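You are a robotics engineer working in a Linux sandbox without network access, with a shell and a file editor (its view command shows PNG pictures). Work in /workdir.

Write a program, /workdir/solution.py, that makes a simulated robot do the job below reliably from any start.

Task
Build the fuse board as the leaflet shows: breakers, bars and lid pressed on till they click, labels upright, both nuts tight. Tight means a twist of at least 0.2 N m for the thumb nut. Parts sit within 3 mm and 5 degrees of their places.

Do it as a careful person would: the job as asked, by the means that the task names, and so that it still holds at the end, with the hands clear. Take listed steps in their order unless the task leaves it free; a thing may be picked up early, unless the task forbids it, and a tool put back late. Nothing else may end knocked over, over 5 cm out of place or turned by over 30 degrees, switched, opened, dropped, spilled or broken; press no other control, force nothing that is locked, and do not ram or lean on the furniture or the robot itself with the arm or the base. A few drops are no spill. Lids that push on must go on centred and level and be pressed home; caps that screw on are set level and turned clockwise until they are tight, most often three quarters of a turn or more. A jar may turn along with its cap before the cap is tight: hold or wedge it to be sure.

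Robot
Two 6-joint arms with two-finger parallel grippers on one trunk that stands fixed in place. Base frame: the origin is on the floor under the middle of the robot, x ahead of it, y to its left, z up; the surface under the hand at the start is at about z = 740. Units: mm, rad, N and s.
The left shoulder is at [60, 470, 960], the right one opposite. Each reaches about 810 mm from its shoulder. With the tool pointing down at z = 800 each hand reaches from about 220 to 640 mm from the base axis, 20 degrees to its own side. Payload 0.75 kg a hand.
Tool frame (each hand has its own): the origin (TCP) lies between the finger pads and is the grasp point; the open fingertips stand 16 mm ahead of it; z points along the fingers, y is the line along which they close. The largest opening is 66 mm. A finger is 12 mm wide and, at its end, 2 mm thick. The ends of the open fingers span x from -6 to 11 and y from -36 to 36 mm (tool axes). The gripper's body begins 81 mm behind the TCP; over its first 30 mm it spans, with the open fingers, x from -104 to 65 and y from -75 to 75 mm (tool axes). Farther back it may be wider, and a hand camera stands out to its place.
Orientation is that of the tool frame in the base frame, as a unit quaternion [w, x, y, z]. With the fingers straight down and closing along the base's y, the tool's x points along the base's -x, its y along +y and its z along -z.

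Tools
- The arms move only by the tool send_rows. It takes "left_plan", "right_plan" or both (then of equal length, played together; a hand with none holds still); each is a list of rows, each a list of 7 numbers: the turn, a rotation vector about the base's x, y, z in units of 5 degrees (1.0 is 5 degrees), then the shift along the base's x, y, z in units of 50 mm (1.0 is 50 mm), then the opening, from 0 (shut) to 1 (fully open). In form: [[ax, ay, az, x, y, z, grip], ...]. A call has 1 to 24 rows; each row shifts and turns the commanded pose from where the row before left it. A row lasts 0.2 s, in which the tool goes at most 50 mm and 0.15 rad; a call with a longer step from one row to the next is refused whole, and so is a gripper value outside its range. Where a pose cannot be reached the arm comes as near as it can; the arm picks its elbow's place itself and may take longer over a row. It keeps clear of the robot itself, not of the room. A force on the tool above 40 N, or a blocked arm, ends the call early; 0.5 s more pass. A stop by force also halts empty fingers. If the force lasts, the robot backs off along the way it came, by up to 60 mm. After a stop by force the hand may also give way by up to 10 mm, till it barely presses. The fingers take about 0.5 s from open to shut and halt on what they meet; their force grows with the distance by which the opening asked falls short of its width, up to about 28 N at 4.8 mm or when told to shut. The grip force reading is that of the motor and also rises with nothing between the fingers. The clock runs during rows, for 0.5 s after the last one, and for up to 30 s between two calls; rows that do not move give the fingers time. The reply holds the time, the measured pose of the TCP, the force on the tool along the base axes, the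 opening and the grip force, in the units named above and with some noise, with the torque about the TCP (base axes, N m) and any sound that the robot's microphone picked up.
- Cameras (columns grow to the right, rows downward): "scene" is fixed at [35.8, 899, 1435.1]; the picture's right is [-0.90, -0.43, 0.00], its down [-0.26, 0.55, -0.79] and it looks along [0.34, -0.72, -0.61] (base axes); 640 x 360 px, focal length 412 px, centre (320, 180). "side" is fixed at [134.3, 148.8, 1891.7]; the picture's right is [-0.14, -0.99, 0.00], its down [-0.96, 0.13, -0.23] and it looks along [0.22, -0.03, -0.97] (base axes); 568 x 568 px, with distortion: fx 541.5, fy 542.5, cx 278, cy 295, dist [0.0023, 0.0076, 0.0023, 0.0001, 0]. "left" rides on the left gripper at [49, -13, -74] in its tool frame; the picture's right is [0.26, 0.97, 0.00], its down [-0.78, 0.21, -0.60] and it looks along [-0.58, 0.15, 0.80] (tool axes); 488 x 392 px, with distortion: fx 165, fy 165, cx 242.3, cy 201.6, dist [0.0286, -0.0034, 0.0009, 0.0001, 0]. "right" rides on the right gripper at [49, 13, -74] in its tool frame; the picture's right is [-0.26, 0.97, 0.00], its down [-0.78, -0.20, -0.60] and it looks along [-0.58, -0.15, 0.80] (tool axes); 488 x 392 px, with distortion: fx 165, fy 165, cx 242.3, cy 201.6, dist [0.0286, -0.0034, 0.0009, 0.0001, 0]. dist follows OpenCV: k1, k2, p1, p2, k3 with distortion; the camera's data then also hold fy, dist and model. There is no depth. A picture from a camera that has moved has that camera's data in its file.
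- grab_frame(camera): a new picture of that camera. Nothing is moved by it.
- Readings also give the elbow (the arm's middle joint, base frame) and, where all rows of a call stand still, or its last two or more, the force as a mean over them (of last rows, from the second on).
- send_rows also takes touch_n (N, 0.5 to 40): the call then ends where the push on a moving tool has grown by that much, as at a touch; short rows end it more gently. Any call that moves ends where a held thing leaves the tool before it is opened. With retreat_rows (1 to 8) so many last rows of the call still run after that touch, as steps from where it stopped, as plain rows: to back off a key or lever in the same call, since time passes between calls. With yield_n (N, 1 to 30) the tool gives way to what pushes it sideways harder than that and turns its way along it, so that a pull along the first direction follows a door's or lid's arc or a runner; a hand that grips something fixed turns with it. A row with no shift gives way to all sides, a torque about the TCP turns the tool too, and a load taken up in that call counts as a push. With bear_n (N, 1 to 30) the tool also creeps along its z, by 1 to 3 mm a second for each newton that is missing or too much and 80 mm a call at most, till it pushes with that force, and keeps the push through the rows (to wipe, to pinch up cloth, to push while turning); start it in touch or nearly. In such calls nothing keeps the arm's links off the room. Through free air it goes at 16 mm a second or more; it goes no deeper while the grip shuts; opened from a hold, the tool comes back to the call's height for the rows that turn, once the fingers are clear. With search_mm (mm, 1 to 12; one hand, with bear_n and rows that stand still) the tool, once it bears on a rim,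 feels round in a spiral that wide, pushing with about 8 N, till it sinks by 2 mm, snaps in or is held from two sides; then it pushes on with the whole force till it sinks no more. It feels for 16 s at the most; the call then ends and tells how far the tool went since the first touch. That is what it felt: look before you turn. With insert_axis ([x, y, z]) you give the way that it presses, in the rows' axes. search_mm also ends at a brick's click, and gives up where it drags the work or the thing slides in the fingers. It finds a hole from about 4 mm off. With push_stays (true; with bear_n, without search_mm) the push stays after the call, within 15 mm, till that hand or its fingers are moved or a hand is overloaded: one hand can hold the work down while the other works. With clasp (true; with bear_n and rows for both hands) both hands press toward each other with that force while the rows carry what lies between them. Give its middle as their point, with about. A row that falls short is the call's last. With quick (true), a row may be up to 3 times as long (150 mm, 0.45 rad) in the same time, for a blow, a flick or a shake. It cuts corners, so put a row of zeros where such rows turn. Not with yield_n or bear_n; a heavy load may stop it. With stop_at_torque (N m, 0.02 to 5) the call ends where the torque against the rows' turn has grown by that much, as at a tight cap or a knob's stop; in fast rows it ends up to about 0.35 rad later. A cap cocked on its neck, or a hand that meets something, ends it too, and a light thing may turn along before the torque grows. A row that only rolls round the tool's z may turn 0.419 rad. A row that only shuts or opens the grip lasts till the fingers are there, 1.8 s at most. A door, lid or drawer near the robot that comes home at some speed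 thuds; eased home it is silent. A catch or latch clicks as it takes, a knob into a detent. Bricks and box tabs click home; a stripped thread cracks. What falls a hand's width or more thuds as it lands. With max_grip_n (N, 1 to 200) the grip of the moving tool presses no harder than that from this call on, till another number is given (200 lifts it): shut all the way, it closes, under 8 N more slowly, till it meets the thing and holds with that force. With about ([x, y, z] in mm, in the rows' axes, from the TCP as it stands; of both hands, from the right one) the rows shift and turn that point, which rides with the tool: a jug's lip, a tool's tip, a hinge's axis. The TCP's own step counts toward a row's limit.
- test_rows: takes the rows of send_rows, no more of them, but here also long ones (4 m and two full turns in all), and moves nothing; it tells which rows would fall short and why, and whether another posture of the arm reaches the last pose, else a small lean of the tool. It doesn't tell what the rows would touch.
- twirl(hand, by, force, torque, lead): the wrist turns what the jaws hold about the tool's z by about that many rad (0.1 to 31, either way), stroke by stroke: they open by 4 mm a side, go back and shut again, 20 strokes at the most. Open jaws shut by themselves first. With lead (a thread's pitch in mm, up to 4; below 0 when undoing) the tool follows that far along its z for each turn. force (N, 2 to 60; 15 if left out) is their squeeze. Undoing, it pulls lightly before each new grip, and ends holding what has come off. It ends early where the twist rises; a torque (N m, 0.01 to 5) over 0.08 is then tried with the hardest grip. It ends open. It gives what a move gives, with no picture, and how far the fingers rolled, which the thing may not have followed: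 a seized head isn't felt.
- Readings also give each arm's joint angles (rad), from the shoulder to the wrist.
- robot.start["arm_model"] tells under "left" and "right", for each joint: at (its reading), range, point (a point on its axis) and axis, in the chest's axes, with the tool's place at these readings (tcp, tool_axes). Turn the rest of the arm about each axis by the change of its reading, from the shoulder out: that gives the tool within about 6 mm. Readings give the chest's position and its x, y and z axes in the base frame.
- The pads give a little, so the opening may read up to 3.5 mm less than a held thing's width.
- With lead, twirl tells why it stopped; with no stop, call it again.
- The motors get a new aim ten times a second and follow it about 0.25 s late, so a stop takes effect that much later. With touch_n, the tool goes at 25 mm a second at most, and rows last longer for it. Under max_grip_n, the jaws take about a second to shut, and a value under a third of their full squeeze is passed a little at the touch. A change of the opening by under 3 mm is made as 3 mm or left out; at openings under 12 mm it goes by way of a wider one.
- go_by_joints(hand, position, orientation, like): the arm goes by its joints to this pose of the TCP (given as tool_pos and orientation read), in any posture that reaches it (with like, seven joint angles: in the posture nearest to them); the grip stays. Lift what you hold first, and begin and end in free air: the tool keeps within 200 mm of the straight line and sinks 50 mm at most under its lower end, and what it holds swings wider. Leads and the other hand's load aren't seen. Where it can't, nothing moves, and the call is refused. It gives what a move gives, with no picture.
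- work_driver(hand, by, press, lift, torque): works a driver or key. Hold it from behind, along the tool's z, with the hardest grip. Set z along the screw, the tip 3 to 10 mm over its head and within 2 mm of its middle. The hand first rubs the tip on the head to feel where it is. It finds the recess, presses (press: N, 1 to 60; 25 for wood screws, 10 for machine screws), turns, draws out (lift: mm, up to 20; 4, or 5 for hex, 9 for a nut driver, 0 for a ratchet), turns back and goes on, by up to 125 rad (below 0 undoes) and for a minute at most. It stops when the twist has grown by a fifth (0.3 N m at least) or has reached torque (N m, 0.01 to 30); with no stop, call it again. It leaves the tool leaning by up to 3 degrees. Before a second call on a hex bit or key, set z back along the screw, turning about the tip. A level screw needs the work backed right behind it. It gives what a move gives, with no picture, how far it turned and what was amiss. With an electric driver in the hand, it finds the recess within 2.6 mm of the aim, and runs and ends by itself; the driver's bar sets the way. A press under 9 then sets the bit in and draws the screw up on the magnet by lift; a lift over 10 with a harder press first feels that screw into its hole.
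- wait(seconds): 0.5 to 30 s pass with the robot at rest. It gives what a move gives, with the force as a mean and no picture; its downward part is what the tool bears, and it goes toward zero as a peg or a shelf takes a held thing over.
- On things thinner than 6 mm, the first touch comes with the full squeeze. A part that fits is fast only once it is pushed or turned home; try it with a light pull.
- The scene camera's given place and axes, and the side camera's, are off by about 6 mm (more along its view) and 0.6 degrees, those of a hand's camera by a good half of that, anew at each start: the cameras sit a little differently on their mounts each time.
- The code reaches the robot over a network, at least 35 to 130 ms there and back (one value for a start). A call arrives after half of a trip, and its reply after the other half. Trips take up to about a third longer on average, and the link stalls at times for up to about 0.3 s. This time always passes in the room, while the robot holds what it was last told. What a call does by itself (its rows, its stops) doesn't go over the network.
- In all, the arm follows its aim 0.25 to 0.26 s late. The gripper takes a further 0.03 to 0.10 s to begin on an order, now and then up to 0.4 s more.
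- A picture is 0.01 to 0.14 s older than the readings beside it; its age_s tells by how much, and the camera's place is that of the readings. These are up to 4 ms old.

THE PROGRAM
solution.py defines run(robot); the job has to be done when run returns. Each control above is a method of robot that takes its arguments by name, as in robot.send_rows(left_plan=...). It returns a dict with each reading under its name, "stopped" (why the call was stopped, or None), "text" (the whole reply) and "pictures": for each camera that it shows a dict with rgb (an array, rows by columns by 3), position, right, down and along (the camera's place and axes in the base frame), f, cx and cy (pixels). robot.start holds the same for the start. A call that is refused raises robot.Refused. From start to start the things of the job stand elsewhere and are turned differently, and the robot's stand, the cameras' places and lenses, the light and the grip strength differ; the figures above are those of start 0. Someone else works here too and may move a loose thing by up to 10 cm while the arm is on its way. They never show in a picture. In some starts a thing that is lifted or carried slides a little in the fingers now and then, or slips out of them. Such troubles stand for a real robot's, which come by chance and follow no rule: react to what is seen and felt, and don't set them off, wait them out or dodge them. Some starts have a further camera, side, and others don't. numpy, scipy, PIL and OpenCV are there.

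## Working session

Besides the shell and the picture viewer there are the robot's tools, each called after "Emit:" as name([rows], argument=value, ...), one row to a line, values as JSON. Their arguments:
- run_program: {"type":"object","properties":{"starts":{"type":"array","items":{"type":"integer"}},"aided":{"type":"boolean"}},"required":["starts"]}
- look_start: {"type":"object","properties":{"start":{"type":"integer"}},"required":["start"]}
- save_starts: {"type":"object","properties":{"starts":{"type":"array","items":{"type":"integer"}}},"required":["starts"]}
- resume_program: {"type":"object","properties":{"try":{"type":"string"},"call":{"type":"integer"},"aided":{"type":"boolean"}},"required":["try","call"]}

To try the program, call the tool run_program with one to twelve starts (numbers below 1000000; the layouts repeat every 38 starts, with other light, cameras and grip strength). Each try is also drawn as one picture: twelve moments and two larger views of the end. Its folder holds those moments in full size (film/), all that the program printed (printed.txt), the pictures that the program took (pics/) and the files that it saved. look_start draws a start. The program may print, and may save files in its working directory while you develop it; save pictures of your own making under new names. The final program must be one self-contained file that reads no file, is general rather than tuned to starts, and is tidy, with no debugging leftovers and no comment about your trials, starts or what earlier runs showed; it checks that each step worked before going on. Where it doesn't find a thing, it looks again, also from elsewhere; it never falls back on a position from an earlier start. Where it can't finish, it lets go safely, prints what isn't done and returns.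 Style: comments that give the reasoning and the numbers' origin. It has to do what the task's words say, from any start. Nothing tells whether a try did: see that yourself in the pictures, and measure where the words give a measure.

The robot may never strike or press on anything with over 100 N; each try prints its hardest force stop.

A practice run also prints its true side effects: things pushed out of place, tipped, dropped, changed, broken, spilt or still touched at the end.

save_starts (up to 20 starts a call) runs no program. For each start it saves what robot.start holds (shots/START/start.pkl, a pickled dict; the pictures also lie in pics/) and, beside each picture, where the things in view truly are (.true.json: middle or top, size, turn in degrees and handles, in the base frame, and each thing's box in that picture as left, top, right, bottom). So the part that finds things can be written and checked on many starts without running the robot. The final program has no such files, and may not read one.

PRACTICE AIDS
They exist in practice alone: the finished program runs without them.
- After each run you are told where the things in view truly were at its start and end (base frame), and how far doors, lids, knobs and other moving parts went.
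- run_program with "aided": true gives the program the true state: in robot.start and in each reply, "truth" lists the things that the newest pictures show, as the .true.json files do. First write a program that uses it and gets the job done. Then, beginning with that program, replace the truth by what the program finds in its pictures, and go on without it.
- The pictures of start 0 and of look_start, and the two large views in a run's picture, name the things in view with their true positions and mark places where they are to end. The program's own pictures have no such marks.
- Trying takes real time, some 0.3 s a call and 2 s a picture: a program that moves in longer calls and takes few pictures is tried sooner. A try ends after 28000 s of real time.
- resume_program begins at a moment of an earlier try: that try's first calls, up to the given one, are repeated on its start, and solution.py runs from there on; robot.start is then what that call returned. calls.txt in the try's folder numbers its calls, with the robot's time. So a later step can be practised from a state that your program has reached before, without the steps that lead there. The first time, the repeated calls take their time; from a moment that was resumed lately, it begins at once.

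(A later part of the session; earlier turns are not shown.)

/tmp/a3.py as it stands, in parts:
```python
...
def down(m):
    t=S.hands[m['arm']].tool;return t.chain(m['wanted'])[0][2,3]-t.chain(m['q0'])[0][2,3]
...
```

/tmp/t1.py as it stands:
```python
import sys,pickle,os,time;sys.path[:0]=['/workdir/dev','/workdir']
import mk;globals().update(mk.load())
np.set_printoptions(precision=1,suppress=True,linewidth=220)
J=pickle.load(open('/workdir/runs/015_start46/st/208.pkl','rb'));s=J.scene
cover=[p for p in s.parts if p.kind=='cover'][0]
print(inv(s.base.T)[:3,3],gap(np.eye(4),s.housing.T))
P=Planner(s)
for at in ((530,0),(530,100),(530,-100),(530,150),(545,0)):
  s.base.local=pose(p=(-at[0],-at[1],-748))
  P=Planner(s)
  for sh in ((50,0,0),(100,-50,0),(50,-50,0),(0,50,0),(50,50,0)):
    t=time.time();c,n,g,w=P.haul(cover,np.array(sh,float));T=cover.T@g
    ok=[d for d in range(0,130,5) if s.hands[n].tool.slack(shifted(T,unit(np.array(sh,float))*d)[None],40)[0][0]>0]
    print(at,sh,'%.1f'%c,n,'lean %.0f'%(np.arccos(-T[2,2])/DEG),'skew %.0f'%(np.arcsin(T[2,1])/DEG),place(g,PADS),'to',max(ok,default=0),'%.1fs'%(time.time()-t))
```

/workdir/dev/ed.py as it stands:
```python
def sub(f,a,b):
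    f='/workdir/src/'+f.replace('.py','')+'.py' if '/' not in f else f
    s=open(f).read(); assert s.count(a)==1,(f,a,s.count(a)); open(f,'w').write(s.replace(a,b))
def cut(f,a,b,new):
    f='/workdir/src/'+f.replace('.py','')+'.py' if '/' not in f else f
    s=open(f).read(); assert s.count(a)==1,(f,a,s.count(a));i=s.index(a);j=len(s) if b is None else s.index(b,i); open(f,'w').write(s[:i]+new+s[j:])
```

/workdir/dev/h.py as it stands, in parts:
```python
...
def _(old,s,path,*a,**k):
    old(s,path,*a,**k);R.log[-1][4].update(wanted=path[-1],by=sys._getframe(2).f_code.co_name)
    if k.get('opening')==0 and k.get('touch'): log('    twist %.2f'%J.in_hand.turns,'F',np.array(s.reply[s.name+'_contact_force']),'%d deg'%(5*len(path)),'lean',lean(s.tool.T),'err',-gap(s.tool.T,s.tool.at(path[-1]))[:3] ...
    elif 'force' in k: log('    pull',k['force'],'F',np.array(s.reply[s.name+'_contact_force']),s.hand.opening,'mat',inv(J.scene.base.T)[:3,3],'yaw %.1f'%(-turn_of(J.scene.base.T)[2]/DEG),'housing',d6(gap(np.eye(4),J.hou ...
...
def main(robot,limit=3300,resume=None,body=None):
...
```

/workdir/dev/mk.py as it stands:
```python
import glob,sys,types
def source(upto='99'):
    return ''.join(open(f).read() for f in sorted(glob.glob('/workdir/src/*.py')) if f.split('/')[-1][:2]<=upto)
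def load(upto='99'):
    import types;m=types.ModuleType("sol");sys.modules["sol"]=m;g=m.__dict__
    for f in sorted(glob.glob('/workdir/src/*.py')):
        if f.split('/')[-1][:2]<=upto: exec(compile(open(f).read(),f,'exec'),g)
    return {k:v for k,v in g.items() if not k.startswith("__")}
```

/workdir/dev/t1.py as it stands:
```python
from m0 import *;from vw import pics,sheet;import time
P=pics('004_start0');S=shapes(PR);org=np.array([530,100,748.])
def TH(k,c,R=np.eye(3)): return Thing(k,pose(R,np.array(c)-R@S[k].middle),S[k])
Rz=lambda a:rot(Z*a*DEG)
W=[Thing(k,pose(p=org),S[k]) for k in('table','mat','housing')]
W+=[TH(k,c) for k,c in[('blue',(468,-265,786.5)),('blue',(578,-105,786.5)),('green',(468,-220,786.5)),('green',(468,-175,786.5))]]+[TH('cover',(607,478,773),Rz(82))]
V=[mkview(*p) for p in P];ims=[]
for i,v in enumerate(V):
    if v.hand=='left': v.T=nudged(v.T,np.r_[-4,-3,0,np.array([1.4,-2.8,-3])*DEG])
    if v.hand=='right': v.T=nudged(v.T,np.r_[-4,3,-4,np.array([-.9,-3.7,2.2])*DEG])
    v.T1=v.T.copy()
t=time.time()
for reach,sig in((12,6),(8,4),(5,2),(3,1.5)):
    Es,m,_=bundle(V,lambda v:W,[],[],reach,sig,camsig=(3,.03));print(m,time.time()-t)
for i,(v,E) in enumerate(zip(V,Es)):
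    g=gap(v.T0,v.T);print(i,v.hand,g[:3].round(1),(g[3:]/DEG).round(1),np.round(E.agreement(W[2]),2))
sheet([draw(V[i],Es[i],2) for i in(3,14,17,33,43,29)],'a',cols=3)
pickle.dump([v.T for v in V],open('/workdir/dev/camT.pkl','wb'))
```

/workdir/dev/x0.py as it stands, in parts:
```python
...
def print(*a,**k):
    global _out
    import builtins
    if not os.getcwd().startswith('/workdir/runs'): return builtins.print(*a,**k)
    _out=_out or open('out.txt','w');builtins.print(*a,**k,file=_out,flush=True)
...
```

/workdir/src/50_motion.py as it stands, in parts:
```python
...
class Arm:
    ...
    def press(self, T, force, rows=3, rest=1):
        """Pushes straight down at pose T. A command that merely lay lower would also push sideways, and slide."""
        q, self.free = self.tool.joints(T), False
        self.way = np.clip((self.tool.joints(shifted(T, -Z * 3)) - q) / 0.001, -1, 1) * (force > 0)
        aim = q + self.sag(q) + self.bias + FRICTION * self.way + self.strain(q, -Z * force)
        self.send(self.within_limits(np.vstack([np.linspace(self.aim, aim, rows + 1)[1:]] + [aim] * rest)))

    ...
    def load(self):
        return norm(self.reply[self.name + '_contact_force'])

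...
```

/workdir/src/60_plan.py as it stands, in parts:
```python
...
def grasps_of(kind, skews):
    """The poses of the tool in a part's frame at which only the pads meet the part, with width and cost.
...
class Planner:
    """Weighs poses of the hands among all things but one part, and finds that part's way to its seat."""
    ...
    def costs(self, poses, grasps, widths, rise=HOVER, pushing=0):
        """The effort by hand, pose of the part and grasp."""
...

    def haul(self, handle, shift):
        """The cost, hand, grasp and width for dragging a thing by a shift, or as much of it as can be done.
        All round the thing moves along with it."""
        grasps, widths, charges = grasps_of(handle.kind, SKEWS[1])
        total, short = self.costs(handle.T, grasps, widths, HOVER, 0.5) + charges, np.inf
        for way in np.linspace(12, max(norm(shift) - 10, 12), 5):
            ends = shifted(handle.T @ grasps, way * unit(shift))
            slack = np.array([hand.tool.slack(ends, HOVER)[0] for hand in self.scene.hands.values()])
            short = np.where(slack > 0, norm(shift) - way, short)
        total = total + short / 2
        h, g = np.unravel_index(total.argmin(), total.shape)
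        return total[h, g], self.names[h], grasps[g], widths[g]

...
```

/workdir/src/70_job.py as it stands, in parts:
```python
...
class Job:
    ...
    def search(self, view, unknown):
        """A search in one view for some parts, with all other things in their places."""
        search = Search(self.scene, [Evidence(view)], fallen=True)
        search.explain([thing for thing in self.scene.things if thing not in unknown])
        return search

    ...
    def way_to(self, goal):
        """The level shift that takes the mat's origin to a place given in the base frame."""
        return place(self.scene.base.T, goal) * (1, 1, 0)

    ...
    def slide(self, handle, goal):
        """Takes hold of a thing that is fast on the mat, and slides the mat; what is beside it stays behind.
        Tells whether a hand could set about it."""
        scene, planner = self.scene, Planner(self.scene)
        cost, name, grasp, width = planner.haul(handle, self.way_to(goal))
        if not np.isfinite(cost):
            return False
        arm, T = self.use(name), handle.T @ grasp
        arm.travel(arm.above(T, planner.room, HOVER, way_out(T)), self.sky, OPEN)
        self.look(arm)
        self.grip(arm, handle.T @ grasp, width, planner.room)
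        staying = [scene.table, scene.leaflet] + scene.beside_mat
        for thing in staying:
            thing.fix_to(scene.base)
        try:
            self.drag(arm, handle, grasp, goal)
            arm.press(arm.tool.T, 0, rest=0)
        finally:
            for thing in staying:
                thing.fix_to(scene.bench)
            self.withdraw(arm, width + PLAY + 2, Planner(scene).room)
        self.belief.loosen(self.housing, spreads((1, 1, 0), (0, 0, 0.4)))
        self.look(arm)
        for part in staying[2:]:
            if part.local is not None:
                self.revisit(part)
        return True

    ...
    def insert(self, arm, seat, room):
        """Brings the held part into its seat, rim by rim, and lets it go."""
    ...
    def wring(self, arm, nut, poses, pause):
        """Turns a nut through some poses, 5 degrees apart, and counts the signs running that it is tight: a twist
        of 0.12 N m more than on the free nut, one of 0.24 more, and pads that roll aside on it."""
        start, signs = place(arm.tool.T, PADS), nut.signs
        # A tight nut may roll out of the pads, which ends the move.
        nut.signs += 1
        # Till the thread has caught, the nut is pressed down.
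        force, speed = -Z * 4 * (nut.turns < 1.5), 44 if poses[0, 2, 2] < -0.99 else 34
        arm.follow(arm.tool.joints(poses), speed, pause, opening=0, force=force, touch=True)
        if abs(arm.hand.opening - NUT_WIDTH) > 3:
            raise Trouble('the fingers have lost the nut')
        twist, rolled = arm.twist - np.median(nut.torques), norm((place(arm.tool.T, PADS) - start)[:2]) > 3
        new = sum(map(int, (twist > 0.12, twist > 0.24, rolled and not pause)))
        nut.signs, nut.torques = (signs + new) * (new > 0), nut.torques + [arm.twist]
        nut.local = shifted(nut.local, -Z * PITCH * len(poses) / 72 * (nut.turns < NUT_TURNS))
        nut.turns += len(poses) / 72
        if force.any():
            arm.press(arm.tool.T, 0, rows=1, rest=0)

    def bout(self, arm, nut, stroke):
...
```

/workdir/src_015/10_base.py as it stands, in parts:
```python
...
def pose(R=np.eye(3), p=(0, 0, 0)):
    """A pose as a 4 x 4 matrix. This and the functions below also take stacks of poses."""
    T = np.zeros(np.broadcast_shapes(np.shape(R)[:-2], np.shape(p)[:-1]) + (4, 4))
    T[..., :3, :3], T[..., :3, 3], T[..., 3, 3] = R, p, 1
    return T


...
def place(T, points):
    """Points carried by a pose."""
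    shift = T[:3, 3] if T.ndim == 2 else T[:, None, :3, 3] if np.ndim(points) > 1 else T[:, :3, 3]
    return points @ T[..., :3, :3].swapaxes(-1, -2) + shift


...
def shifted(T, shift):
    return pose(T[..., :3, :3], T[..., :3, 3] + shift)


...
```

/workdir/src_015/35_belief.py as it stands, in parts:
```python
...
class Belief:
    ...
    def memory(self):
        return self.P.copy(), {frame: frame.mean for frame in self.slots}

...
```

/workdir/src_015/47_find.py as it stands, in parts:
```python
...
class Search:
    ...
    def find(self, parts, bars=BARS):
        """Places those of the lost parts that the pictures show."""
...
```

```bash
cd /workdir; cat > /tmp/e4.py <<'EOF'
import sys;sys.path.insert(0,'/workdir/dev')
from ed import *
sub('70_job',"""        scene, planner = self.scene, Planner(self.scene)
        cost, name, grasp, width = planner.haul(handle, self.way_to(goal))
""","""        scene, planner = self.scene, Planner(self.scene)
        cost, name, grasp, width = Planner(scene, handle).haul(self.way_to(goal))
""")
sub('60_plan','''    def haul(self, handle, shift):
        """The cost, hand, grasp and width for dragging a thing by a shift, or as much of it as can be done.
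        All round the thing moves along with it."""
        grasps, widths, charges = grasps_of(handle.kind, SKEWS[1])
        total, short = self.costs(handle.T, grasps, widths, HOVER, 0.5) + charges, np.inf
''','''    def haul(self, shift):
        """The cost, hand, grasp and width for dragging the part by a shift, or by as much of it as can be done.
        All round the part moves along with it."""
        grasps, widths, charges = grasps_of(self.part.kind, SKEWS[1])
        total, short = self.costs(self.part.T, grasps, widths, HOVER, 0.5) + charges, np.inf
''')
sub('60_plan',"ends = shifted(handle.T @ grasps, way","ends = shifted(self.part.T @ grasps, way")
sub('70_job',"""        # Till the thread has caught, the nut is pressed down.
        force, speed = -Z * 4 * (nut.turns < 1.5), 44 if poses[0, 2, 2] < -0.99 else 34
""","""        # A push helps the thread to catch, and later keeps the hand from lifting the housing.
        force, speed = -Z * (4 if nut.turns < 1.5 else 2.5), 44 if poses[0, 2, 2] < -0.99 else 34
""")
sub('70_job',"""        if force.any():
            arm.press(arm.tool.T, 0, rows=1, rest=0)
""","")
sub('/workdir/dev/h.py',"'Mz %.2f'%s.twist","'Mz %.2f'%s.twist,'signs',J.in_hand.signs-1")
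EOF
./py /tmp/e4.py; sed -i 's/P=Planner(s)/P=Planner(s,cover)/; s/P.haul(cover,/P.haul(/' /tmp/t1.py; cat >> /tmp/t1.py <<'EOF'
J=pickle.load(open('/workdir/runs/015_start46/st/67.pkl','rb'));s=J.scene
for at,sh in (((630,50),(-100,50,0)),((580,150),(-50,0,0)),((580,0),(-50,0,0)),((580,50),(-50,50,0)),((580,100),(-50,0,0)),((530,50),(0,50,0))):
    s.base.local=pose(p=(-at[0],-at[1],-748));P=Planner(s,s.housing)
    t=time.time();c,n,g,w=P.haul(np.array(sh,float));T=s.housing.T@g
    print(at,sh,'%.1f'%c,n,'lean %.0f'%(np.arccos(-T[2,2])/DEG),'skew %.0f'%(np.arcsin(T[2,1])/DEG),place(g,PADS),'%.1fs'%(time.time()-t))
EOF
./py /tmp/t1.py
```

```text
[529.8  -7.3 747.5] [-1.5  0.8  2.6  0.  -0.  -0. ]
(530, 0) (50, 0, 0) 6.0 right lean 32 skew 0 [-54.8   0.   43. ] to 65 0.1s
(530, 0) (100, -50, 0) 6.0 right lean 32 skew 0 [-54.8   0.   43. ] to 110 0.0s
(530, 0) (50, -50, 0) 6.0 right lean 32 skew 0 [-54.8   0.   43. ] to 125 0.0s
(530, 0) (0, 50, 0) 6.0 right lean 32 skew 0 [-54.8   0.   43. ] to 75 0.0s
(530, 0) (50, 50, 0) 6.0 left lean 28 skew -0 [-54.8   0.   43. ] to 125 0.0s
(530, 100) (50, 0, 0) 5.3 left lean 6 skew -0 [-54.8   0.   43. ] to 65 0.0s
(530, 100) (100, -50, 0) 5.8 left lean 28 skew -0 [-54.8   0.   43. ] to 100 0.0s
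(530, 100) (50, -50, 0) 5.3 left lean 13 skew -0 [-54.8   0.   43. ] to 70 0.0s
(530, 100) (0, 50, 0) 5.3 left lean 6 skew -0 [-54.8   0.   43. ] to 125 0.0s
(530, 100) (50, 50, 0) 5.3 left lean 6 skew -0 [-54.8   0.   43. ] to 125 0.0s
(530, -100) (50, 0, 0) 5.3 right lean 9 skew 0 [-54.8   0.   43. ] to 75 0.0s
(530, -100) (100, -50, 0) 5.3 right lean 9 skew 0 [-54.8   0.   43. ] to 125 0.0s
(530, -100) (50, -50, 0) 5.3 right lean 9 skew 0 [-54.8   0.   43. ] to 125 0.0s
(530, -100) (0, 50, 0) 5.3 right lean 9 skew 0 [-54.8   0.   43. ] to 90 0.0s
(530, -100) (50, 50, 0) 5.3 right lean 9 skew 0 [-54.8   0.   43. ] to 60 0.0s
(530, 150) (50, 0, 0) 5.3 left lean 9 skew 0 [-54.8   0.   43. ] to 60 0.0s
(530, 150) (100, -50, 0) 5.5 left lean 21 skew -0 [-54.8   0.   43. ] to 115 0.0s
(530, 150) (50, -50, 0) 5.3 left lean 6 skew -0 [-54.8   0.   43. ] to 85 0.0s
(530, 150) (0, 50, 0) 5.3 left lean 9 skew 0 [-54.8   0.   43. ] to 125 0.0s
(530, 150) (50, 50, 0) 5.3 left lean 9 skew 0 [-54.8   0.   43. ] to 125 0.0s
(545, 0) (50, 0, 0) 6.2 left lean 36 skew -0 [-54.8   0.   43. ] to 60 0.0s
(545, 0) (100, -50, 0) 6.4 right lean 39 skew 0 [-54.8   0.   43. ] to 110 0.0s
(545, 0) (50, -50, 0) 6.4 right lean 32 skew 0 [-54.8   0.   43. ] to 125 0.0s
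(545, 0) (0, 50, 0) 6.2 left lean 36 skew -0 [-54.8   0.   43. ] to 125 0.0s
(545, 0) (50, 50, 0) 6.2 left lean 36 skew -0 [-54.8   0.   43. ] to 125 0.0s
(630, 50) (-100, 50, 0) 17.4 left lean 38 skew -0 [-50.4  30.   22. ] 1.1s
(580, 150) (-50, 0, 0) 10.9 left lean 8 skew -0 [-50.4   0.   22. ] 0.0s
(580, 0) (-50, 0, 0) 14.3 left lean 38 skew -0 [-50.4   0.   22. ] 0.0s
(580, 50) (-50, 50, 0) 12.0 left lean 38 skew -0 [-50.4   0.   22. ] 0.0s
(580, 100) (-50, 0, 0) 11.1 left lean 23 skew -0 [-50.4   0.   22. ] 0.0s
(530, 50) (0, 50, 0) 11.0 left lean 15 skew -0 [-50.4   0.   22. ] 0.0s
```

```bash
cd /workdir/dev; (ONLY="nut cover" timeout 200 ../py mock.py 14 0 180 > /tmp/m1.txt 2>&1 &) ; ONLY="grommet main" timeout 200 ../py mock.py 3 0 180 > /tmp/m2.txt 2>&1; sleep 20; tail -12 /tmp/m1.txt | cut -c1-200; tail -12 /tmp/m2.txt | cut -c1-200; grep -E "twist|!!" /tmp/mock14/out.txt | tail -20 | cut -c1-160; cat /workdir/solution.py
```

```text
  File "/workdir/src/70_job.py", line 187, in revisit
    self.confirm(part, self.look(self.view_of(part.middle, dice.uniform(0, 7))))
    ~~~~~~~~~~~~^^^^^^^^^^^^^^^^^^^^^^^^^^^^^^^^^^^^^^^^^^^^^^^^^^^^^^^^^^^^^^^^
  File "/workdir/src/70_job.py", line 169, in confirm
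    search, T, before = self.search(edges.view, [part]), part.T, self.belief.memory()
                                                         ^^^^^^
  File "/workdir/src/30_sight.py", line 13, in T
    return self.local if self.parent is None else self.parent.T @ self.local
                                                  ~~~~~~~~~~~~~~^~~~~~~~~~~~
ValueError: matmul: Input operand 1 does not have enough dimensions (has 0, gufunc core with signature (n?,k),(k,m?)->(n?,m?) requires 1)

70 end t 70 wall 50 wait 12 pics 22
103 The fuse board is built.
103 end t 93 wall 42 wait 18 pics 26
  47 !! mat: the sleeve is not where it was
  70 !!    def f(old,s,*a,name=name,**k): log(' ',name);return old(s,*a,**k)
  70 !! end t 70 wall 50 wait 12 pics 22
import sys;sys.path.insert(0,'/workdir/dev')
def run(robot):
    import h
    h.MOST[0]=6;h.ONLY.update(('earth','cover','nut') if h.START%38 in(14,8) else ('earth','cover'))
    h.main(robot,1500)
```

```bash
cd /workdir; sed -n '/def carry/,/def set_aside/p' src/70_job.py; cat > /tmp/e5.py <<'EOF'
import sys;sys.path.insert(0,'/workdir/dev')
from ed import *
sub('70_job',"""        search, T, before = self.search(edges.view, [part]), part.T, self.belief.memory()
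""","""        search = self.search(edges.view, [part])
        if part.local is None:
            return search.find([part])
        T, before = part.T, self.belief.memory()
""")
EOF
./py /tmp/e5.py; sed -n '/^class Search/,$p' src/47_find.py
```

```text
    def carry(self, leg):
        """Takes a part to another place on the mat."""
        before, self.in_hand = self.in_hand, leg.part
        try:
            arm, room = self.pick(leg)
            self.put(arm, leg.goal, room)
            leg.part.failed.pop()
        finally:
            self.in_hand = before

    def set_aside(self, parts, point):
class Search:
    """Seeks parts in some views by their paint, among the things that are known."""

    def __init__(self, scene, evidence, fallen=False):
        self.scene, self.evidence, self.relief = scene, evidence, Relief(scene.built)
        self.rests = {kind: RESTS[kind] + MISHAPS[kind] * fallen for kind in RESTS}

    def explain(self, things):
        for e in self.evidence:
            e.explain(things)

    def weigh(self, kind, poses):
        return sum(np.array(e.weigh(SHAPES[kind], poses)) for e in self.evidence)

    def judge(self, thing):
        return sum(np.array(e.judge(thing)) for e in self.evidence)

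    def trials(self, kind, count):
        """Resting poses that put a spot of the kind's telltale paint on a pixel of that paint."""
        shape, poses = SHAPES[kind], [np.zeros((0, 4, 4))]
        marks = shape.spots[shape.tints == COLOUR[TELLTALE[kind]]]
        for e in self.evidence:
            rays, grounds = e.seeds(TELLTALE[kind], count)
            if not len(rays):
                continue
            rays, grounds = (np.repeat(a, min(count // len(a), 30), 0) for a in (rays, grounds))
            R = spin(2, dice.uniform(0, 7, len(rays))) @ dice.choice(self.rests[kind], len(rays))
            T = pose(R, Z * (np.clip(grounds, -8, 80) - (R @ shape.hull.T)[:, 2].min(1))[:, None])
            mark, eye = place(T, dice.choice(marks, len(rays))[:, None])[:, 0], e.view.T[:3, 3]
            poses.append(shifted(T, eye + rays * ((mark[:, 2] - eye[2]) / rays[:, 2])[:, None] - mark))
        poses = np.vstack(poses)
        x, y, _ = place(poses, shape.middle).T
        return poses[(x > TABLE[0][0] - 10) & (x < 240) & (y > TABLE[1][0]) & (y < TABLE[1][1])]

    def polish(self, kind, poses):
        """The resting pose near the given ones that explains the pictures best."""
        shape, rests = SHAPES[kind], self.rests[kind]
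        centre, back = pose(p=shape.middle), pose(p=-shape.middle)

        def settle(middles):
            return self.relief.settle(shape, rests, middles @ back) @ centre

        def score(middles):
            # Of two poses that fit alike, the one that tips less is the likelier.
            gain, shown = self.weigh(kind, middles @ back)
            return gain - 0.15 * shown * np.arccos(np.clip(middles[:, 2, :3] @ np.array(rests)[:, 2].T, -1, 1)).min(1)

        tip, step = min(10, 300 / shape.radius), 3 + shape.radius / 15
        middles = climb(score, settle(poses @ centre), spreads((step, step, 0), (tip, tip, 14)), 3, 10, 14, settle)
        return climb(score, middles[:30], spreads((2.5, 2.5, 0), (tip, tip, 5)), 4, 5, 20, settle)[0] @ back

    def offers(self, kind, places):
        """Poses for a part of this kind at so many likely places."""
        shape, found = SHAPES[kind], []
        poses = self.trials(kind, 2000 // (len(self.evidence) + 1) + 400)
        if len(poses):
            poses = poses[np.argsort(-self.weigh(kind, poses)[0])]
        for _ in range(places):
            if not len(poses):
                break
            near = norm(place(poses - poses[0], shape.middle), axis=1) < max(0.55 * shape.radius, 24)
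            # Each way of resting is tried by itself, or the first to fit well would crowd out a better one.
            rest = (poses[:, 2, :3] @ np.array(self.rests[kind])[:, 2].T).argmax(1)
            found += [Thing(kind, self.polish(kind, poses[near & (rest == k)][:40])) for k in np.unique(rest[near])]
            poses = poses[~near]
        return found

    def mark(self, thing):
        """How good a find is, or zero if it is none. A clean fit counts for more than a wide one."""
        gain, shown, telling, painted = self.judge(thing)
        if gain < max(0.5 * shown, CLEAR_GAIN) or telling < 0.3 * painted or self.overlaps(thing.shape, thing.T):
            return 0
        return gain * np.sqrt(gain / shown)

    def overlaps(self, shape, T):
        """Whether a shape at T would reach deep into another thing, or lie under one."""
        core = place(T, shape.middle + 0.6 * (shape.spots - shape.middle))
        above = place(T, shape.middle) + np.outer(np.arange(0, 40, 2), Z)
        return any((thing.shape.outside(place(inv(thing.T), points)) < 0).mean() > most
                   for thing in self.scene.things for points, most in ((core, 0.15), (above, 0)))

    def likeliest(self, part):
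        """A part's pose, or a look-alike of it if that fits the paints better; the edges fit both."""
        poses = [part.T] + [part.T @ slip for slip in LOOK_ALIKES.get(part.kind, [])]
        return max(poses, key=lambda T: self.judge(Thing(part.kind, T))[0])

    def take(self, part, T, least):
        """Puts a part at a pose found by its paint and makes that exact by its edges, if those are there."""
        belief, level = self.scene.belief, self.relief.level(part.shape, T)
        part.local, part.parent = T, self.scene.bench
        for _ in range(3):
            belief.admit(part, RESTING if level else spreads(3, 8))
            edges = belief.fit([e.view for e in self.evidence], self.scene.things, [part], 8, 4)
            T, part.local = part.local, self.likeliest(part)
            if np.allclose(T, part.local):
                break
        belief.loosen(part, spreads((1, 1, 0.2), (0.3, 0.3, 2)) if level else spreads(2, 3))
        if edge_share(part, sum(e.agreement(part) for e in edges)) < least:
            part.local = None
        return part.local is not None

    def find(self, parts, bars=BARS):
        """Places those of the lost parts that the pictures show."""
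        for kinds, least in itertools.product(TIERS, bars):
            waiting = [part for part in parts if part.kind in kinds and part.local is None]
            if not waiting:
                continue
            self.explain(self.scene.things)
            offers = []
            for kind in sorted({part.kind for part in waiting}):
                offers += self.offers(kind, 1 + sum(TELLTALE[part.kind] == TELLTALE[kind] for part in waiting))
            for mark, offer in sorted(((self.mark(o), o) for o in offers), key=lambda entry: -entry[0]):
                part = next((part for part in waiting if part.kind == offer.kind and part.local is None), None)
                # The board has paint and edges of all sorts, so a find on it has to fit better.
                bar = least + 0.12 * (self.relief.under(offer.middle) > 1)
                if part and mark and self.mark(offer) > 0.5 * mark and self.take(part, offer.T, bar):
                    self.explain(self.scene.things)
```

```bash
cd /workdir; sed -n 1,200p dev/mock.py | cut -c1-220 | tail -45
```

```text
            pen=floor-low
            if T is None and low<0 and place(before@p.local,p.shape.hull)[:,2].min()>-1: pen=-low
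            if T is not None and p.kind=='nut' and pen>-1: p.turn-=gap(before,a.tool.T)[5]
            p.turn=min(p.turn,6.2*6.28)
        if pen>0:
            T=shifted(a.tool.T,Z*pen)
            if getattr(s,'touch',0) or pen>3:
                T=pose(T[:3,:3],np.r_[place(before,PADS)[:2]-(T[:3,:3]@PADS)[:2],T[2,3]]) if p.kind=='nut' else before
            a.tool.q=a.tool.joints(T)
            if pen>12 and FITS[p.kind].clicks and not p.home and s.seat_of(p) is not None: p.home=True;s.text='heard: snap';a.tool.q=a.tool.joints(shifted(a.tool.T,-Z*3))
        s.touch=pen>0
    def drop(s,a,wild=False):
        p=a.hand.held;T=s.seat_of(p);p.local,p.parent,a.hand.held=p.T,s.S.bench,None
        if wild: p.local=pose(rot(s.rng.normal(size=3)),(-170,s.rng.uniform(-300,300),20));T=None
        if T is None or p.T[2,3]>T[2,3]+12: p.local=Relief(s.S.fixed).settle(p.shape,RESTS[p.kind]+MISHAPS[p.kind]+SET_DOWN.get(p.kind,[])+(ON_BACK+ON_SIDE if p.kind in('grommet','nut','sleeve') else []),p.T[None])[0]
        else: p.local=pose(rot(Z*gap(np.eye(4),p.T)[5]),np.r_[T[:2,3],p.T[2,3] if p.kind=='nut' else T[2,3]])
    def send_rows(s,left_plan=None,right_plan=None,**k):
        a=s.arm['left' if left_plan else 'right'];s.text,s.stop='',None;rows=np.array(left_plan or right_plan)
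        assert len(rows)<25 and norm(rows[:,3:6],axis=1).max()<=1 and norm(rows[:,:3],axis=1).max()*5*DEG<=(.45 if k.get('quick') else .15) and 0<=rows[:,6].min()<=rows[:,6].max()<=1
        for r in rows:
            a.aim=a.tool.solve(nudged(a.tool.chain(a.aim)[0],np.r_[r[3:6]*50,r[:3]*5*DEG]));s.step(a);s.t+=.2;want=r[6]*66
            if a.hand.held and want>a.hand.opening: s.drop(a)
            if not a.hand.held and want<a.hand.opening:
                for p in s.S.loose:
                    ys=np.arange(-a.hand.opening/2,a.hand.opening/2,.2);hit=ys[p.shape.outside(place(inv(p.T)@a.tool.T,PADS+np.outer(ys,Y)+X))<1.2]
                    if len(hit) and np.ptp(hit)>want+2.4: a.hand.held,a.hand.opening=p,np.ptp(hit)-2.4;p.local,p.parent=shifted(inv(a.tool.T)@p.T,-Y*(hit[0]+hit[-1])/2),a.tool
            P=place(a.tool.T,PADS);fin=abs(P[0]+FIN_X)<4 and abs(P[1])<30 and 55<P[2]<80 and h.J.in_hand is not None and h.J.in_hand.kind=='lid';trough=abs(P[0]-TROUGH_X)<4 and abs(P[1])<60 and P[2]<35
            if want==0 and s.haul is None and (trough or fin) and (a.hand.held is None or fin):
                if a.hand.held: p=a.hand.held;p.local,p.parent,a.hand.held=p.T,s.S.bench,None
                s.haul=P;a.hand.opening=16 if trough else 8
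            if want>0: s.haul=None
            if s.haul is not None:
                d=(P-s.haul)*(1,1,0);L=s.S.beside_mat+[s.S.table,s.S.base]
                for t in L: t.local=shifted(t.local,-d)
            elif not a.hand.held: a.hand.opening=want
            if s.faults and a.hand.held and norm(r[3:6])>.5 and s.rng.random()<.012*s.faults: s.drop(a,True);s.stop='the held thing left the tool'
            if s.faults and not a.hand.held and norm(r[3:6])>.5 and s.rng.random()<.006*s.faults and h.J.in_hand and h.J.in_hand.local is not None:
                p=min(s.S.loose,key=lambda p:norm(p.middle-h.J.in_hand.middle));T=shifted(p.T,np.r_[s.rng.normal(0,30,2),0])
                if Room([t for t in s.S.things if t is not p]).headroom(place(T,p.shape.skin)*(1,1,0),0,5)==0: p.local=T;log('MOCK moved',p.kind,p.middle)
            if s.stop: a.aim=a.tool.q+a.sag(a.tool.q);break
        return s.reply(s.text,s.stop)
if __name__=='__main__':
    n=int(sys.argv[1]);d=f'/tmp/mock{n}';os.system(f'rm -rf {d}');os.makedirs(d);os.chdir(d)
    h.MOST[0]=5;h.ONLY.update(os.environ.get('ONLY','').split())
    main(Mock(n,float(sys.argv[2]) if len(sys.argv)>2 else 0),int(sys.argv[3]) if len(sys.argv)>3 else 550)
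```

```bash
cd /workdir; cat > solution.py <<'EOF'
import sys;sys.path.insert(0,'/workdir/dev')
def run(robot):
    import h
    h.MOST[0]=10
    h.main(robot,4300)
EOF
rm -rf /tmp/fz; mkdir -p /tmp/fz; cat > dev/fuzz.sh <<'EOF'
#!/bin/bash
cd /workdir/dev
for n in "$@"; do nice -n 19 timeout 900 ../py mock.py $n 1 850 > /tmp/fz/$n.txt 2>&1; cp /tmp/mock$n/out.txt /tmp/fz/$n.out; rm -rf /tmp/mock$n; done
EOF
chmod +x dev/fuzz.sh; (setsid nohup dev/fuzz.sh 14 2 8 21 33 > /dev/null 2>&1 &); free -m; df -h /workdir /tmp | tail -2
```

```text
               total        used        free      shared  buff/cache   available
Mem:            3984         332        3418          13         471        3652
Swap:              0           0           0
/dev/vda        252G  6.4G   75G   8% /
/dev/vda        252G  6.4G   75G   8% /
```

Emit:
run_program(starts=[100,101,116,133])

```text
start 100: the program ran to its end; ended at 1328 s after 730 calls; force stops 0; side effects: none; picture: runs/016_start100/film.png
truly, at the start (base frame, mm): cable grommet middle [282.0, 172.0, 746.0], turned -113.0 degrees; cable grommet middle [420.0, 422.0, 759.0], turned -32.0 degrees; cable grommet middle [319.0, 80.0, 759.0], turned 1.0 degrees; spacer sleeve middle [383.0, -116.0, 768.0], turned 92.0 degrees; spacer sleeve middle [382.0, -175.0, 768.0], turned -2.0 degrees; front cover middle [602.0, 450.0, 773.0], turned 179.0 degrees; neutral bar middle [292.0, 4.0, 753.0], turned -74.0 degrees; earth bar middle [377.0, -40.0, 755.0], turned -166.0 degrees; main switch middle [648.0, -298.0, 765.0], turned -26.0 degrees; trip switch middle [446.0, -105.0, 766.0], turned -98.0 degrees; orange breaker middle [578.0, -165.0, 786.0], turned -90.0 degrees; blue breaker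 middle [468.0, -265.0, 786.0], turned -90.0 degrees; blue breaker middle [578.0, -105.0, 786.0], turned -90.0 degrees; green breaker middle [468.0, -220.0, 786.0], turned -90.0 degrees; green breaker middle [468.0, -175.0, 786.0], turned -90.0 degrees; blanking module middle [365.0, -214.0, 757.0], turned -125.0 degrees
truly, at the end (base frame, mm): cable grommet middle [446.0, 101.0, 764.0], turned 90.0 degrees; spacer sleeve middle [530.0, 223.0, 788.0], turned 45.0 degrees; spacer sleeve middle [531.0, -21.0, 788.0], turned -109.0 degrees; front cover middle [530.0, 101.0, 801.0], turned -90.0 degrees; neutral bar middle [595.0, 149.0, 769.0], turned 89.0 degrees; earth bar middle [595.0, 53.0, 769.0], turned 90.0 degrees; main switch middle [531.0, 174.0, 790.0], turned -90.0 degrees; trip switch middle [531.0, 138.0, 790.0], turned -90.0 degrees; orange breaker middle [531.0, 111.0, 791.0], turned -90.0 degrees; blue breaker middle [531.0, 93.0, 790.0], turned -89.0 degrees; blue breaker middle [531.0, 75.0, 790.0], turned -89.0 degrees; green breaker middle [531.0, 56.0, 791.0], turned -90.0 degrees; green breaker middle [531.0, 38.0, 791.0], turned -90.0 degrees; blanking module middle [531.0, 19.0, 786.0], turned -91.0 degrees; comb busbar middle [489.0, 101.0, 790.0], turned -90.0 degrees; thumb nut middle [531.0, -21.0, 819.0], turned 114.0 degrees
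581 nut: the nut is not where it was
587 nut: the nut is not where it was
602 nut: the nut is not where it was
730 The fuse board is built.
730 end t 1328 wall 2002 wait 1903 pics 140

start 101: the program ran to its end; ended at 1647 s after 948 calls; force stops 3, the hardest at 40 N; side effects: none; picture: runs/016_start101/film.png
truly, at the start (base frame, mm): cable grommet middle [341.0, 284.0, 759.0], turned 142.0 degrees; cable grommet middle [393.0, -13.0, 759.0], turned 179.0 degrees; cable grommet middle [290.0, 86.0, 757.0], turned -33.0 degrees; spacer sleeve middle [582.0, -204.0, 768.0], turned -86.0 degrees; spacer sleeve middle [591.0, -299.0, 768.0], turned -177.0 degrees; front cover middle [530.0, 415.0, 773.0], turned -90.0 degrees; neutral bar middle [328.0, -182.0, 755.0], turned -10.0 degrees; earth bar middle [289.0, 191.0, 753.0], turned 119.0 degrees; main switch middle [549.0, -277.0, 766.0], turned -8.0 degrees; trip switch middle [326.0, -48.0, 766.0], turned 73.0 degrees; orange breaker middle [578.0, -165.0, 786.0], turned -90.0 degrees; blue breaker middle [468.0, -265.0, 786.0], turned -90.0 degrees; blue breaker middle [578.0, -105.0, 786.0], turned -90.0 degrees; green breaker middle [468.0, -220.0, 786.0], turned -90.0 degrees; green breaker middle [468.0, -175.0, 786.0], turned -90.0 degrees; blanking module middle [387.0, -261.0, 757.0], turned 20.0 degrees
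truly, at the end (base frame, mm): cable grommet middle [423.0, 170.0, 764.0], turned 90.0 degrees; cable grommet middle [423.0, 100.0, 764.0], turned 89.0 degrees; cable grommet middle [423.0, 30.0, 764.0], turned -91.0 degrees; spacer sleeve middle [508.0, -23.0, 788.0], turned -24.0 degrees; spacer sleeve middle [509.0, 221.0, 788.0], turned 107.0 degrees; front cover middle [508.0, 100.0, 801.0], turned 90.0 degrees; neutral bar middle [573.0, 147.0, 769.0], turned -90.0 degrees; earth bar middle [573.0, 51.0, 769.0], turned 90.0 degrees; main switch middle [509.0, 172.0, 790.0], turned -90.0 degrees; trip switch middle [509.0, 136.0, 790.0], turned -90.0 degrees; orange breaker middle [509.0, 110.0, 790.0], turned -90.0 degrees; blue breaker middle [508.0, 92.0, 791.0], turned -90.0 degrees; blue breaker middle [508.0, 74.0, 791.0], turned -90.0 degrees; green breaker middle [508.0, 37.0, 791.0], turned -90.0 degrees; green breaker middle [508.0, 55.0, 791.0], turned -90.0 degrees; blanking module middle [508.0, 19.0, 786.0], turned -90.0 degrees
158 main: the main is not where it was
448 green: the fingers missed their hold
687 nut: the nut does not go into its seat
827 nut: the nut does not go into its seat
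948 The fuse board is built.
948 end t 1647 wall 2635 wait 2516 pics 178

start 116: the program ran to its end; ended at 1936 s after 1067 calls; force stops 1, the hardest at 40 N; side effects: none; picture: runs/016_start116/film.png
truly, at the start (base frame, mm): cable grommet middle [445.0, 219.0, 759.0], turned -117.0 degrees; cable grommet middle [383.0, 177.0, 755.0], turned 4.0 degrees; cable grommet middle [391.0, 58.0, 758.0], turned 16.0 degrees; spacer sleeve middle [494.0, -278.0, 768.0], turned 14.0 degrees; spacer sleeve middle [746.0, -366.0, 760.0], turned 59.0 degrees; front cover middle [699.0, 426.0, 773.0], turned -7.0 degrees; neutral bar middle [498.0, 214.0, 755.0], turned 59.0 degrees; earth bar middle [387.0, -166.0, 753.0], turned 128.0 degrees; main switch middle [390.0, -248.0, 764.0], turned 180.0 degrees; trip switch middle [461.0, -137.0, 766.0], turned 5.0 degrees; orange breaker middle [678.0, -215.0, 786.0], turned -90.0 degrees; blue breaker middle [568.0, -315.0, 786.0], turned -90.0 degrees; blue breaker middle [678.0, -155.0, 786.0], turned -90.0 degrees; green breaker middle [568.0, -270.0, 786.0], turned -90.0 degrees; green breaker middle [568.0, -225.0, 786.0], turned -90.0 degrees; blanking module middle [637.0, -373.0, 753.0], turned -95.0 degrees
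truly, at the end (base frame, mm): cable grommet middle [533.0, 42.0, 764.0], turned 95.0 degrees; cable grommet middle [540.0, -28.0, 764.0], turned 95.0 degrees; cable grommet middle [526.0, 112.0, 764.0], turned -84.0 degrees; spacer sleeve middle [607.0, 172.0, 788.0], turned 144.0 degrees; spacer sleeve middle [629.0, -72.0, 788.0], turned 130.0 degrees; front cover middle [618.0, 51.0, 801.0], turned 95.0 degrees; neutral bar middle [677.0, 104.0, 769.0], turned 95.0 degrees; earth bar middle [686.0, 8.0, 769.0], turned 95.0 degrees; main switch middle [611.0, 122.0, 790.0], turned -85.0 degrees; trip switch middle [615.0, 87.0, 790.0], turned -85.0 degrees; orange breaker middle [617.0, 59.0, 791.0], turned -85.0 degrees; blue breaker middle [618.0, 41.0, 791.0], turned -85.0 degrees; blue breaker middle [621.0, 23.0, 791.0], turned -85.0 degrees; green breaker middle [622.0, 5.0, 791.0], turned -84.0 degrees; green breaker middle [624.0, -12.0, 791.0], turned -84.0 degrees; blanking module middle [626.0, -31.0, 786.0], turned -84.0 degrees
189 neutral: the neutral has turned in the fingers
275 main: the left arm fell short: stopped in row 5 (left hand): the held thing left the tool; the commanded pose is now the measured one
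673 sleeve: the fingers missed their hold
861 nut: the right arm fell short: out of reach
1067 The fuse board is built.
1067 end t 1936 wall 3048 wait 2899 pics 190

start 133: the program ran to its end; ended at 1453 s after 815 calls; force stops 0; side effects: none; picture: runs/016_start133/film.png
truly, at the start (base frame, mm): cable grommet middle [353.0, 217.0, 759.0], turned -40.0 degrees; cable grommet middle [336.0, 132.0, 756.0], turned 148.0 degrees; cable grommet middle [410.0, 357.0, 759.0], turned 125.0 degrees; spacer sleeve middle [437.0, -231.0, 768.0], turned 69.0 degrees; spacer sleeve middle [677.0, -216.0, 768.0], turned 1.0 degrees; front cover middle [585.0, 443.0, 773.0], turned 93.0 degrees; neutral bar middle [357.0, 36.0, 755.0], turned 44.0 degrees; earth bar middle [384.0, -216.0, 755.0], turned 10.0 degrees; main switch middle [618.0, -291.0, 766.0], turned 131.0 degrees; trip switch middle [518.0, -115.0, 786.0], turned -90.0 degrees; orange breaker middle [628.0, -165.0, 786.0], turned -90.0 degrees; blue breaker middle [518.0, -265.0, 786.0], turned -90.0 degrees; blue breaker middle [628.0, -105.0, 786.0], turned -90.0 degrees; green breaker middle [518.0, -220.0, 786.0], turned -90.0 degrees; green breaker middle [518.0, -175.0, 786.0], turned -90.0 degrees; blanking module middle [427.0, -319.0, 754.0], turned -90.0 degrees
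truly, at the end (base frame, mm): cable grommet middle [488.0, 93.0, 764.0], turned 92.0 degrees; cable grommet middle [486.0, 163.0, 764.0], turned 92.0 degrees; cable grommet middle [491.0, 22.0, 764.0], turned -88.0 degrees; spacer sleeve middle [569.0, 218.0, 788.0], turned 112.0 degrees; spacer sleeve middle [579.0, -26.0, 788.0], turned 89.0 degrees; front cover middle [574.0, 96.0, 801.0], turned -88.0 degrees; neutral bar middle [636.0, 146.0, 769.0], turned 92.0 degrees; earth bar middle [640.0, 50.0, 769.0], turned 93.0 degrees; main switch middle [572.0, 168.0, 790.0], turned -88.0 degrees; trip switch middle [573.0, 131.0, 790.0], turned -88.0 degrees; orange breaker middle [574.0, 104.0, 791.0], turned -88.0 degrees; blue breaker middle [575.0, 87.0, 791.0], turned -88.0 degrees; blue breaker middle [575.0, 69.0, 791.0], turned -88.0 degrees; green breaker middle [576.0, 34.0, 791.0], turned -88.0 degrees; green breaker middle [576.0, 52.0, 791.0], turned -88.0 degrees; blanking module middle [577.0, 15.0, 786.0], turned -89.0 degrees
675 nut: the nut has turned in the fingers
684 nut: the nut is not where it was
815 The fuse board is built.
815 end t 1453 wall 2546 wait 2418 pics 152
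```

View /workdir/runs/016_start100/film.png

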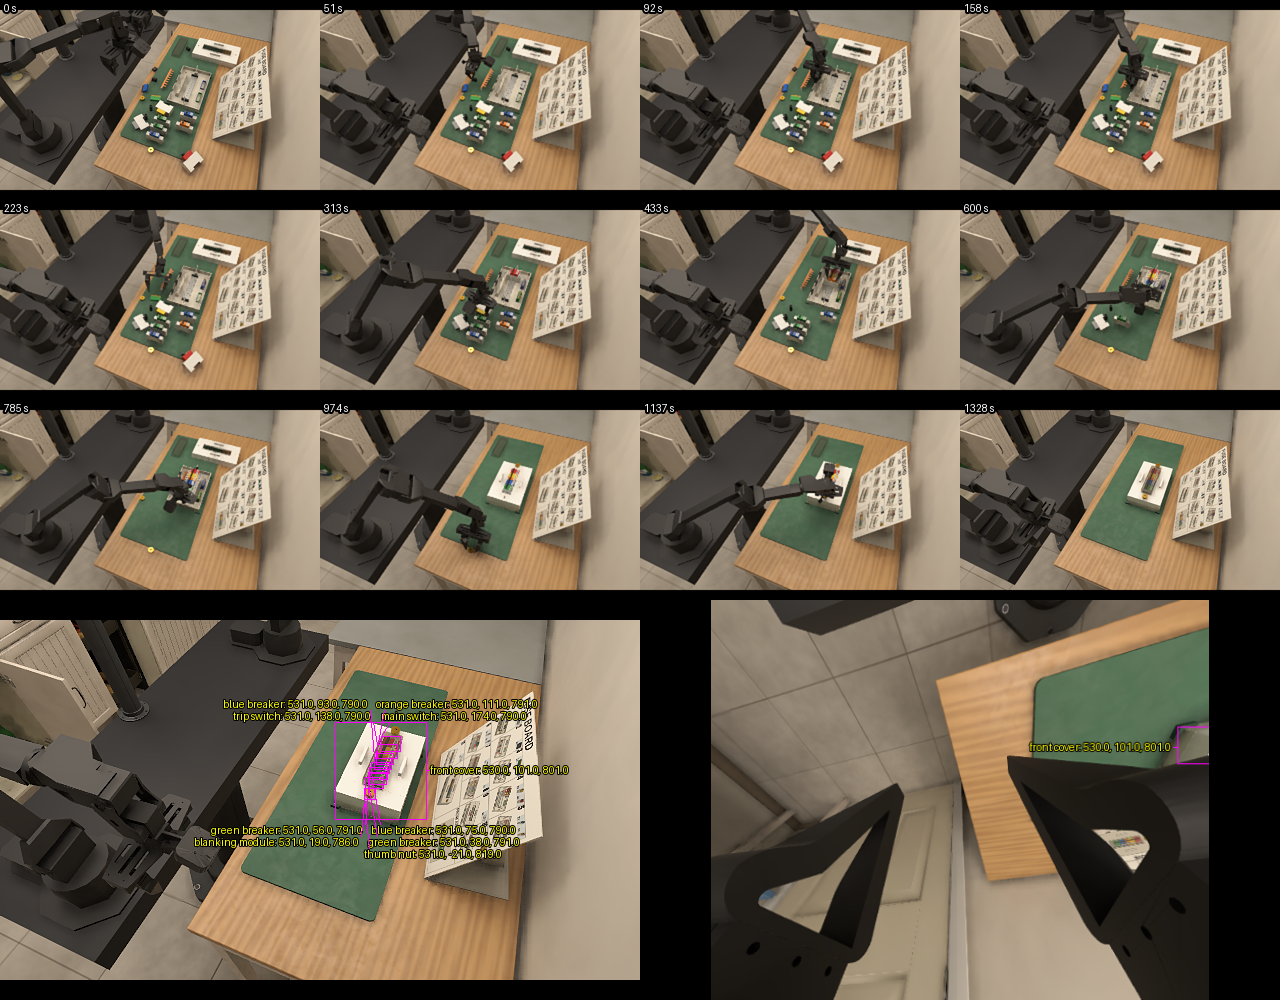

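```bash
cd /workdir; for s in 100 101 116 133; do echo "--- $s"; grep -E "== " runs/016_start$s/out.txt | awk '{printf "%s:%s@%s ", $1,$3,$5} END {print ""}'; echo "snaps $(grep -c 'heard.*snap' runs/016_start$s/out.txt)"; grep -E ">>" runs/016_start$s/out.txt | grep -v "\['heard: snap'\]" | cut -c1-200 | head; done; tail -n 3 /tmp/fz/*.txt | cut -c1-200
```

```text
--- 100
20:grommet@31 36:grommet@71 57:grommet@104 99:neutral@173 127:earth@220 144:main@247 178:trip@304 222:orange@381 257:blue@442 294:blue@504 334:green@571 357:green@606 378:blank@636 411:comb@688 440:sleeve@735 456:sleeve@761 474:cover@789 497:nut@824 559:nut@966 701:lid@1283 
snaps 12
--- 101
23:grommet@57 48:grommet@93 86:grommet@147 103:neutral@174 134:earth@232 153:main@263 202:trip@346 235:orange@400 270:blue@460 311:blue@529 440:green@715 493:green@798 514:blank@829 535:comb@861 564:sleeve@908 595:sleeve@968 613:cover@995 632:nut@1024 765:nut@1275 918:lid@1601 
snaps 12
 150    >> ['heard: snap', 'stopped in row 4 (left hand): the force on the tool passed its limit at 40 N (the readings are from after the stop); the commanded']
 359    >> ['stopped in row 4 (left hand): the force on the tool passed its limit at 40 N (the readings are from after the stop); the commanded']
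 398    >> ['stopped in row 4 (left hand): the force on the tool passed its limit at 40 N (the readings are from after the stop); the commanded']
--- 116
72:slide@[-95.7 102:grommet@205 119:grommet@230 148:grommet@271 164:neutral@295 214:earth@378 245:main@427 303:trip@525 345:orange@594 413:blue@699 462:blue@778 498:green@842 533:green@904 580:blank@976 605:comb@1018 633:sleeve@1063 665:sleeve@1125 703:cover@1190 732:nut@1231 815:nut@1413 1014:lid@1852 1041:slide@[ 
snaps 12
 275    >> ['stopped in row 5 (left hand): the held thing left the tool; the commanded pose is now the measured one']
 385    >> ['stopped in row 4 (left hand): the force on the tool passed its limit at 40 N (the readings are from after the stop); the commanded']
 861    >> ['right hand out of reach, approached as far as the arm can: row 2 (row 2: joint 2 at its end (1 is at the shoulder); short by 12.0 ']
--- 133
32:slide@[-44.3 52:grommet@102 69:grommet@127 86:grommet@151 103:neutral@177 132:earth@226 168:main@290 206:trip@352 227:orange@381 269:blue@449 306:blue@511 342:green@567 379:green@628 417:blank@691 439:comb@726 467:sleeve@771 497:sleeve@828 516:cover@860 534:nut@887 616:nut@1061 783:lid@1404 799:slide@[42.5 
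snaps 12tail: cannot open '/tmp/fz/*.txt' for reading: No such file or directory
```

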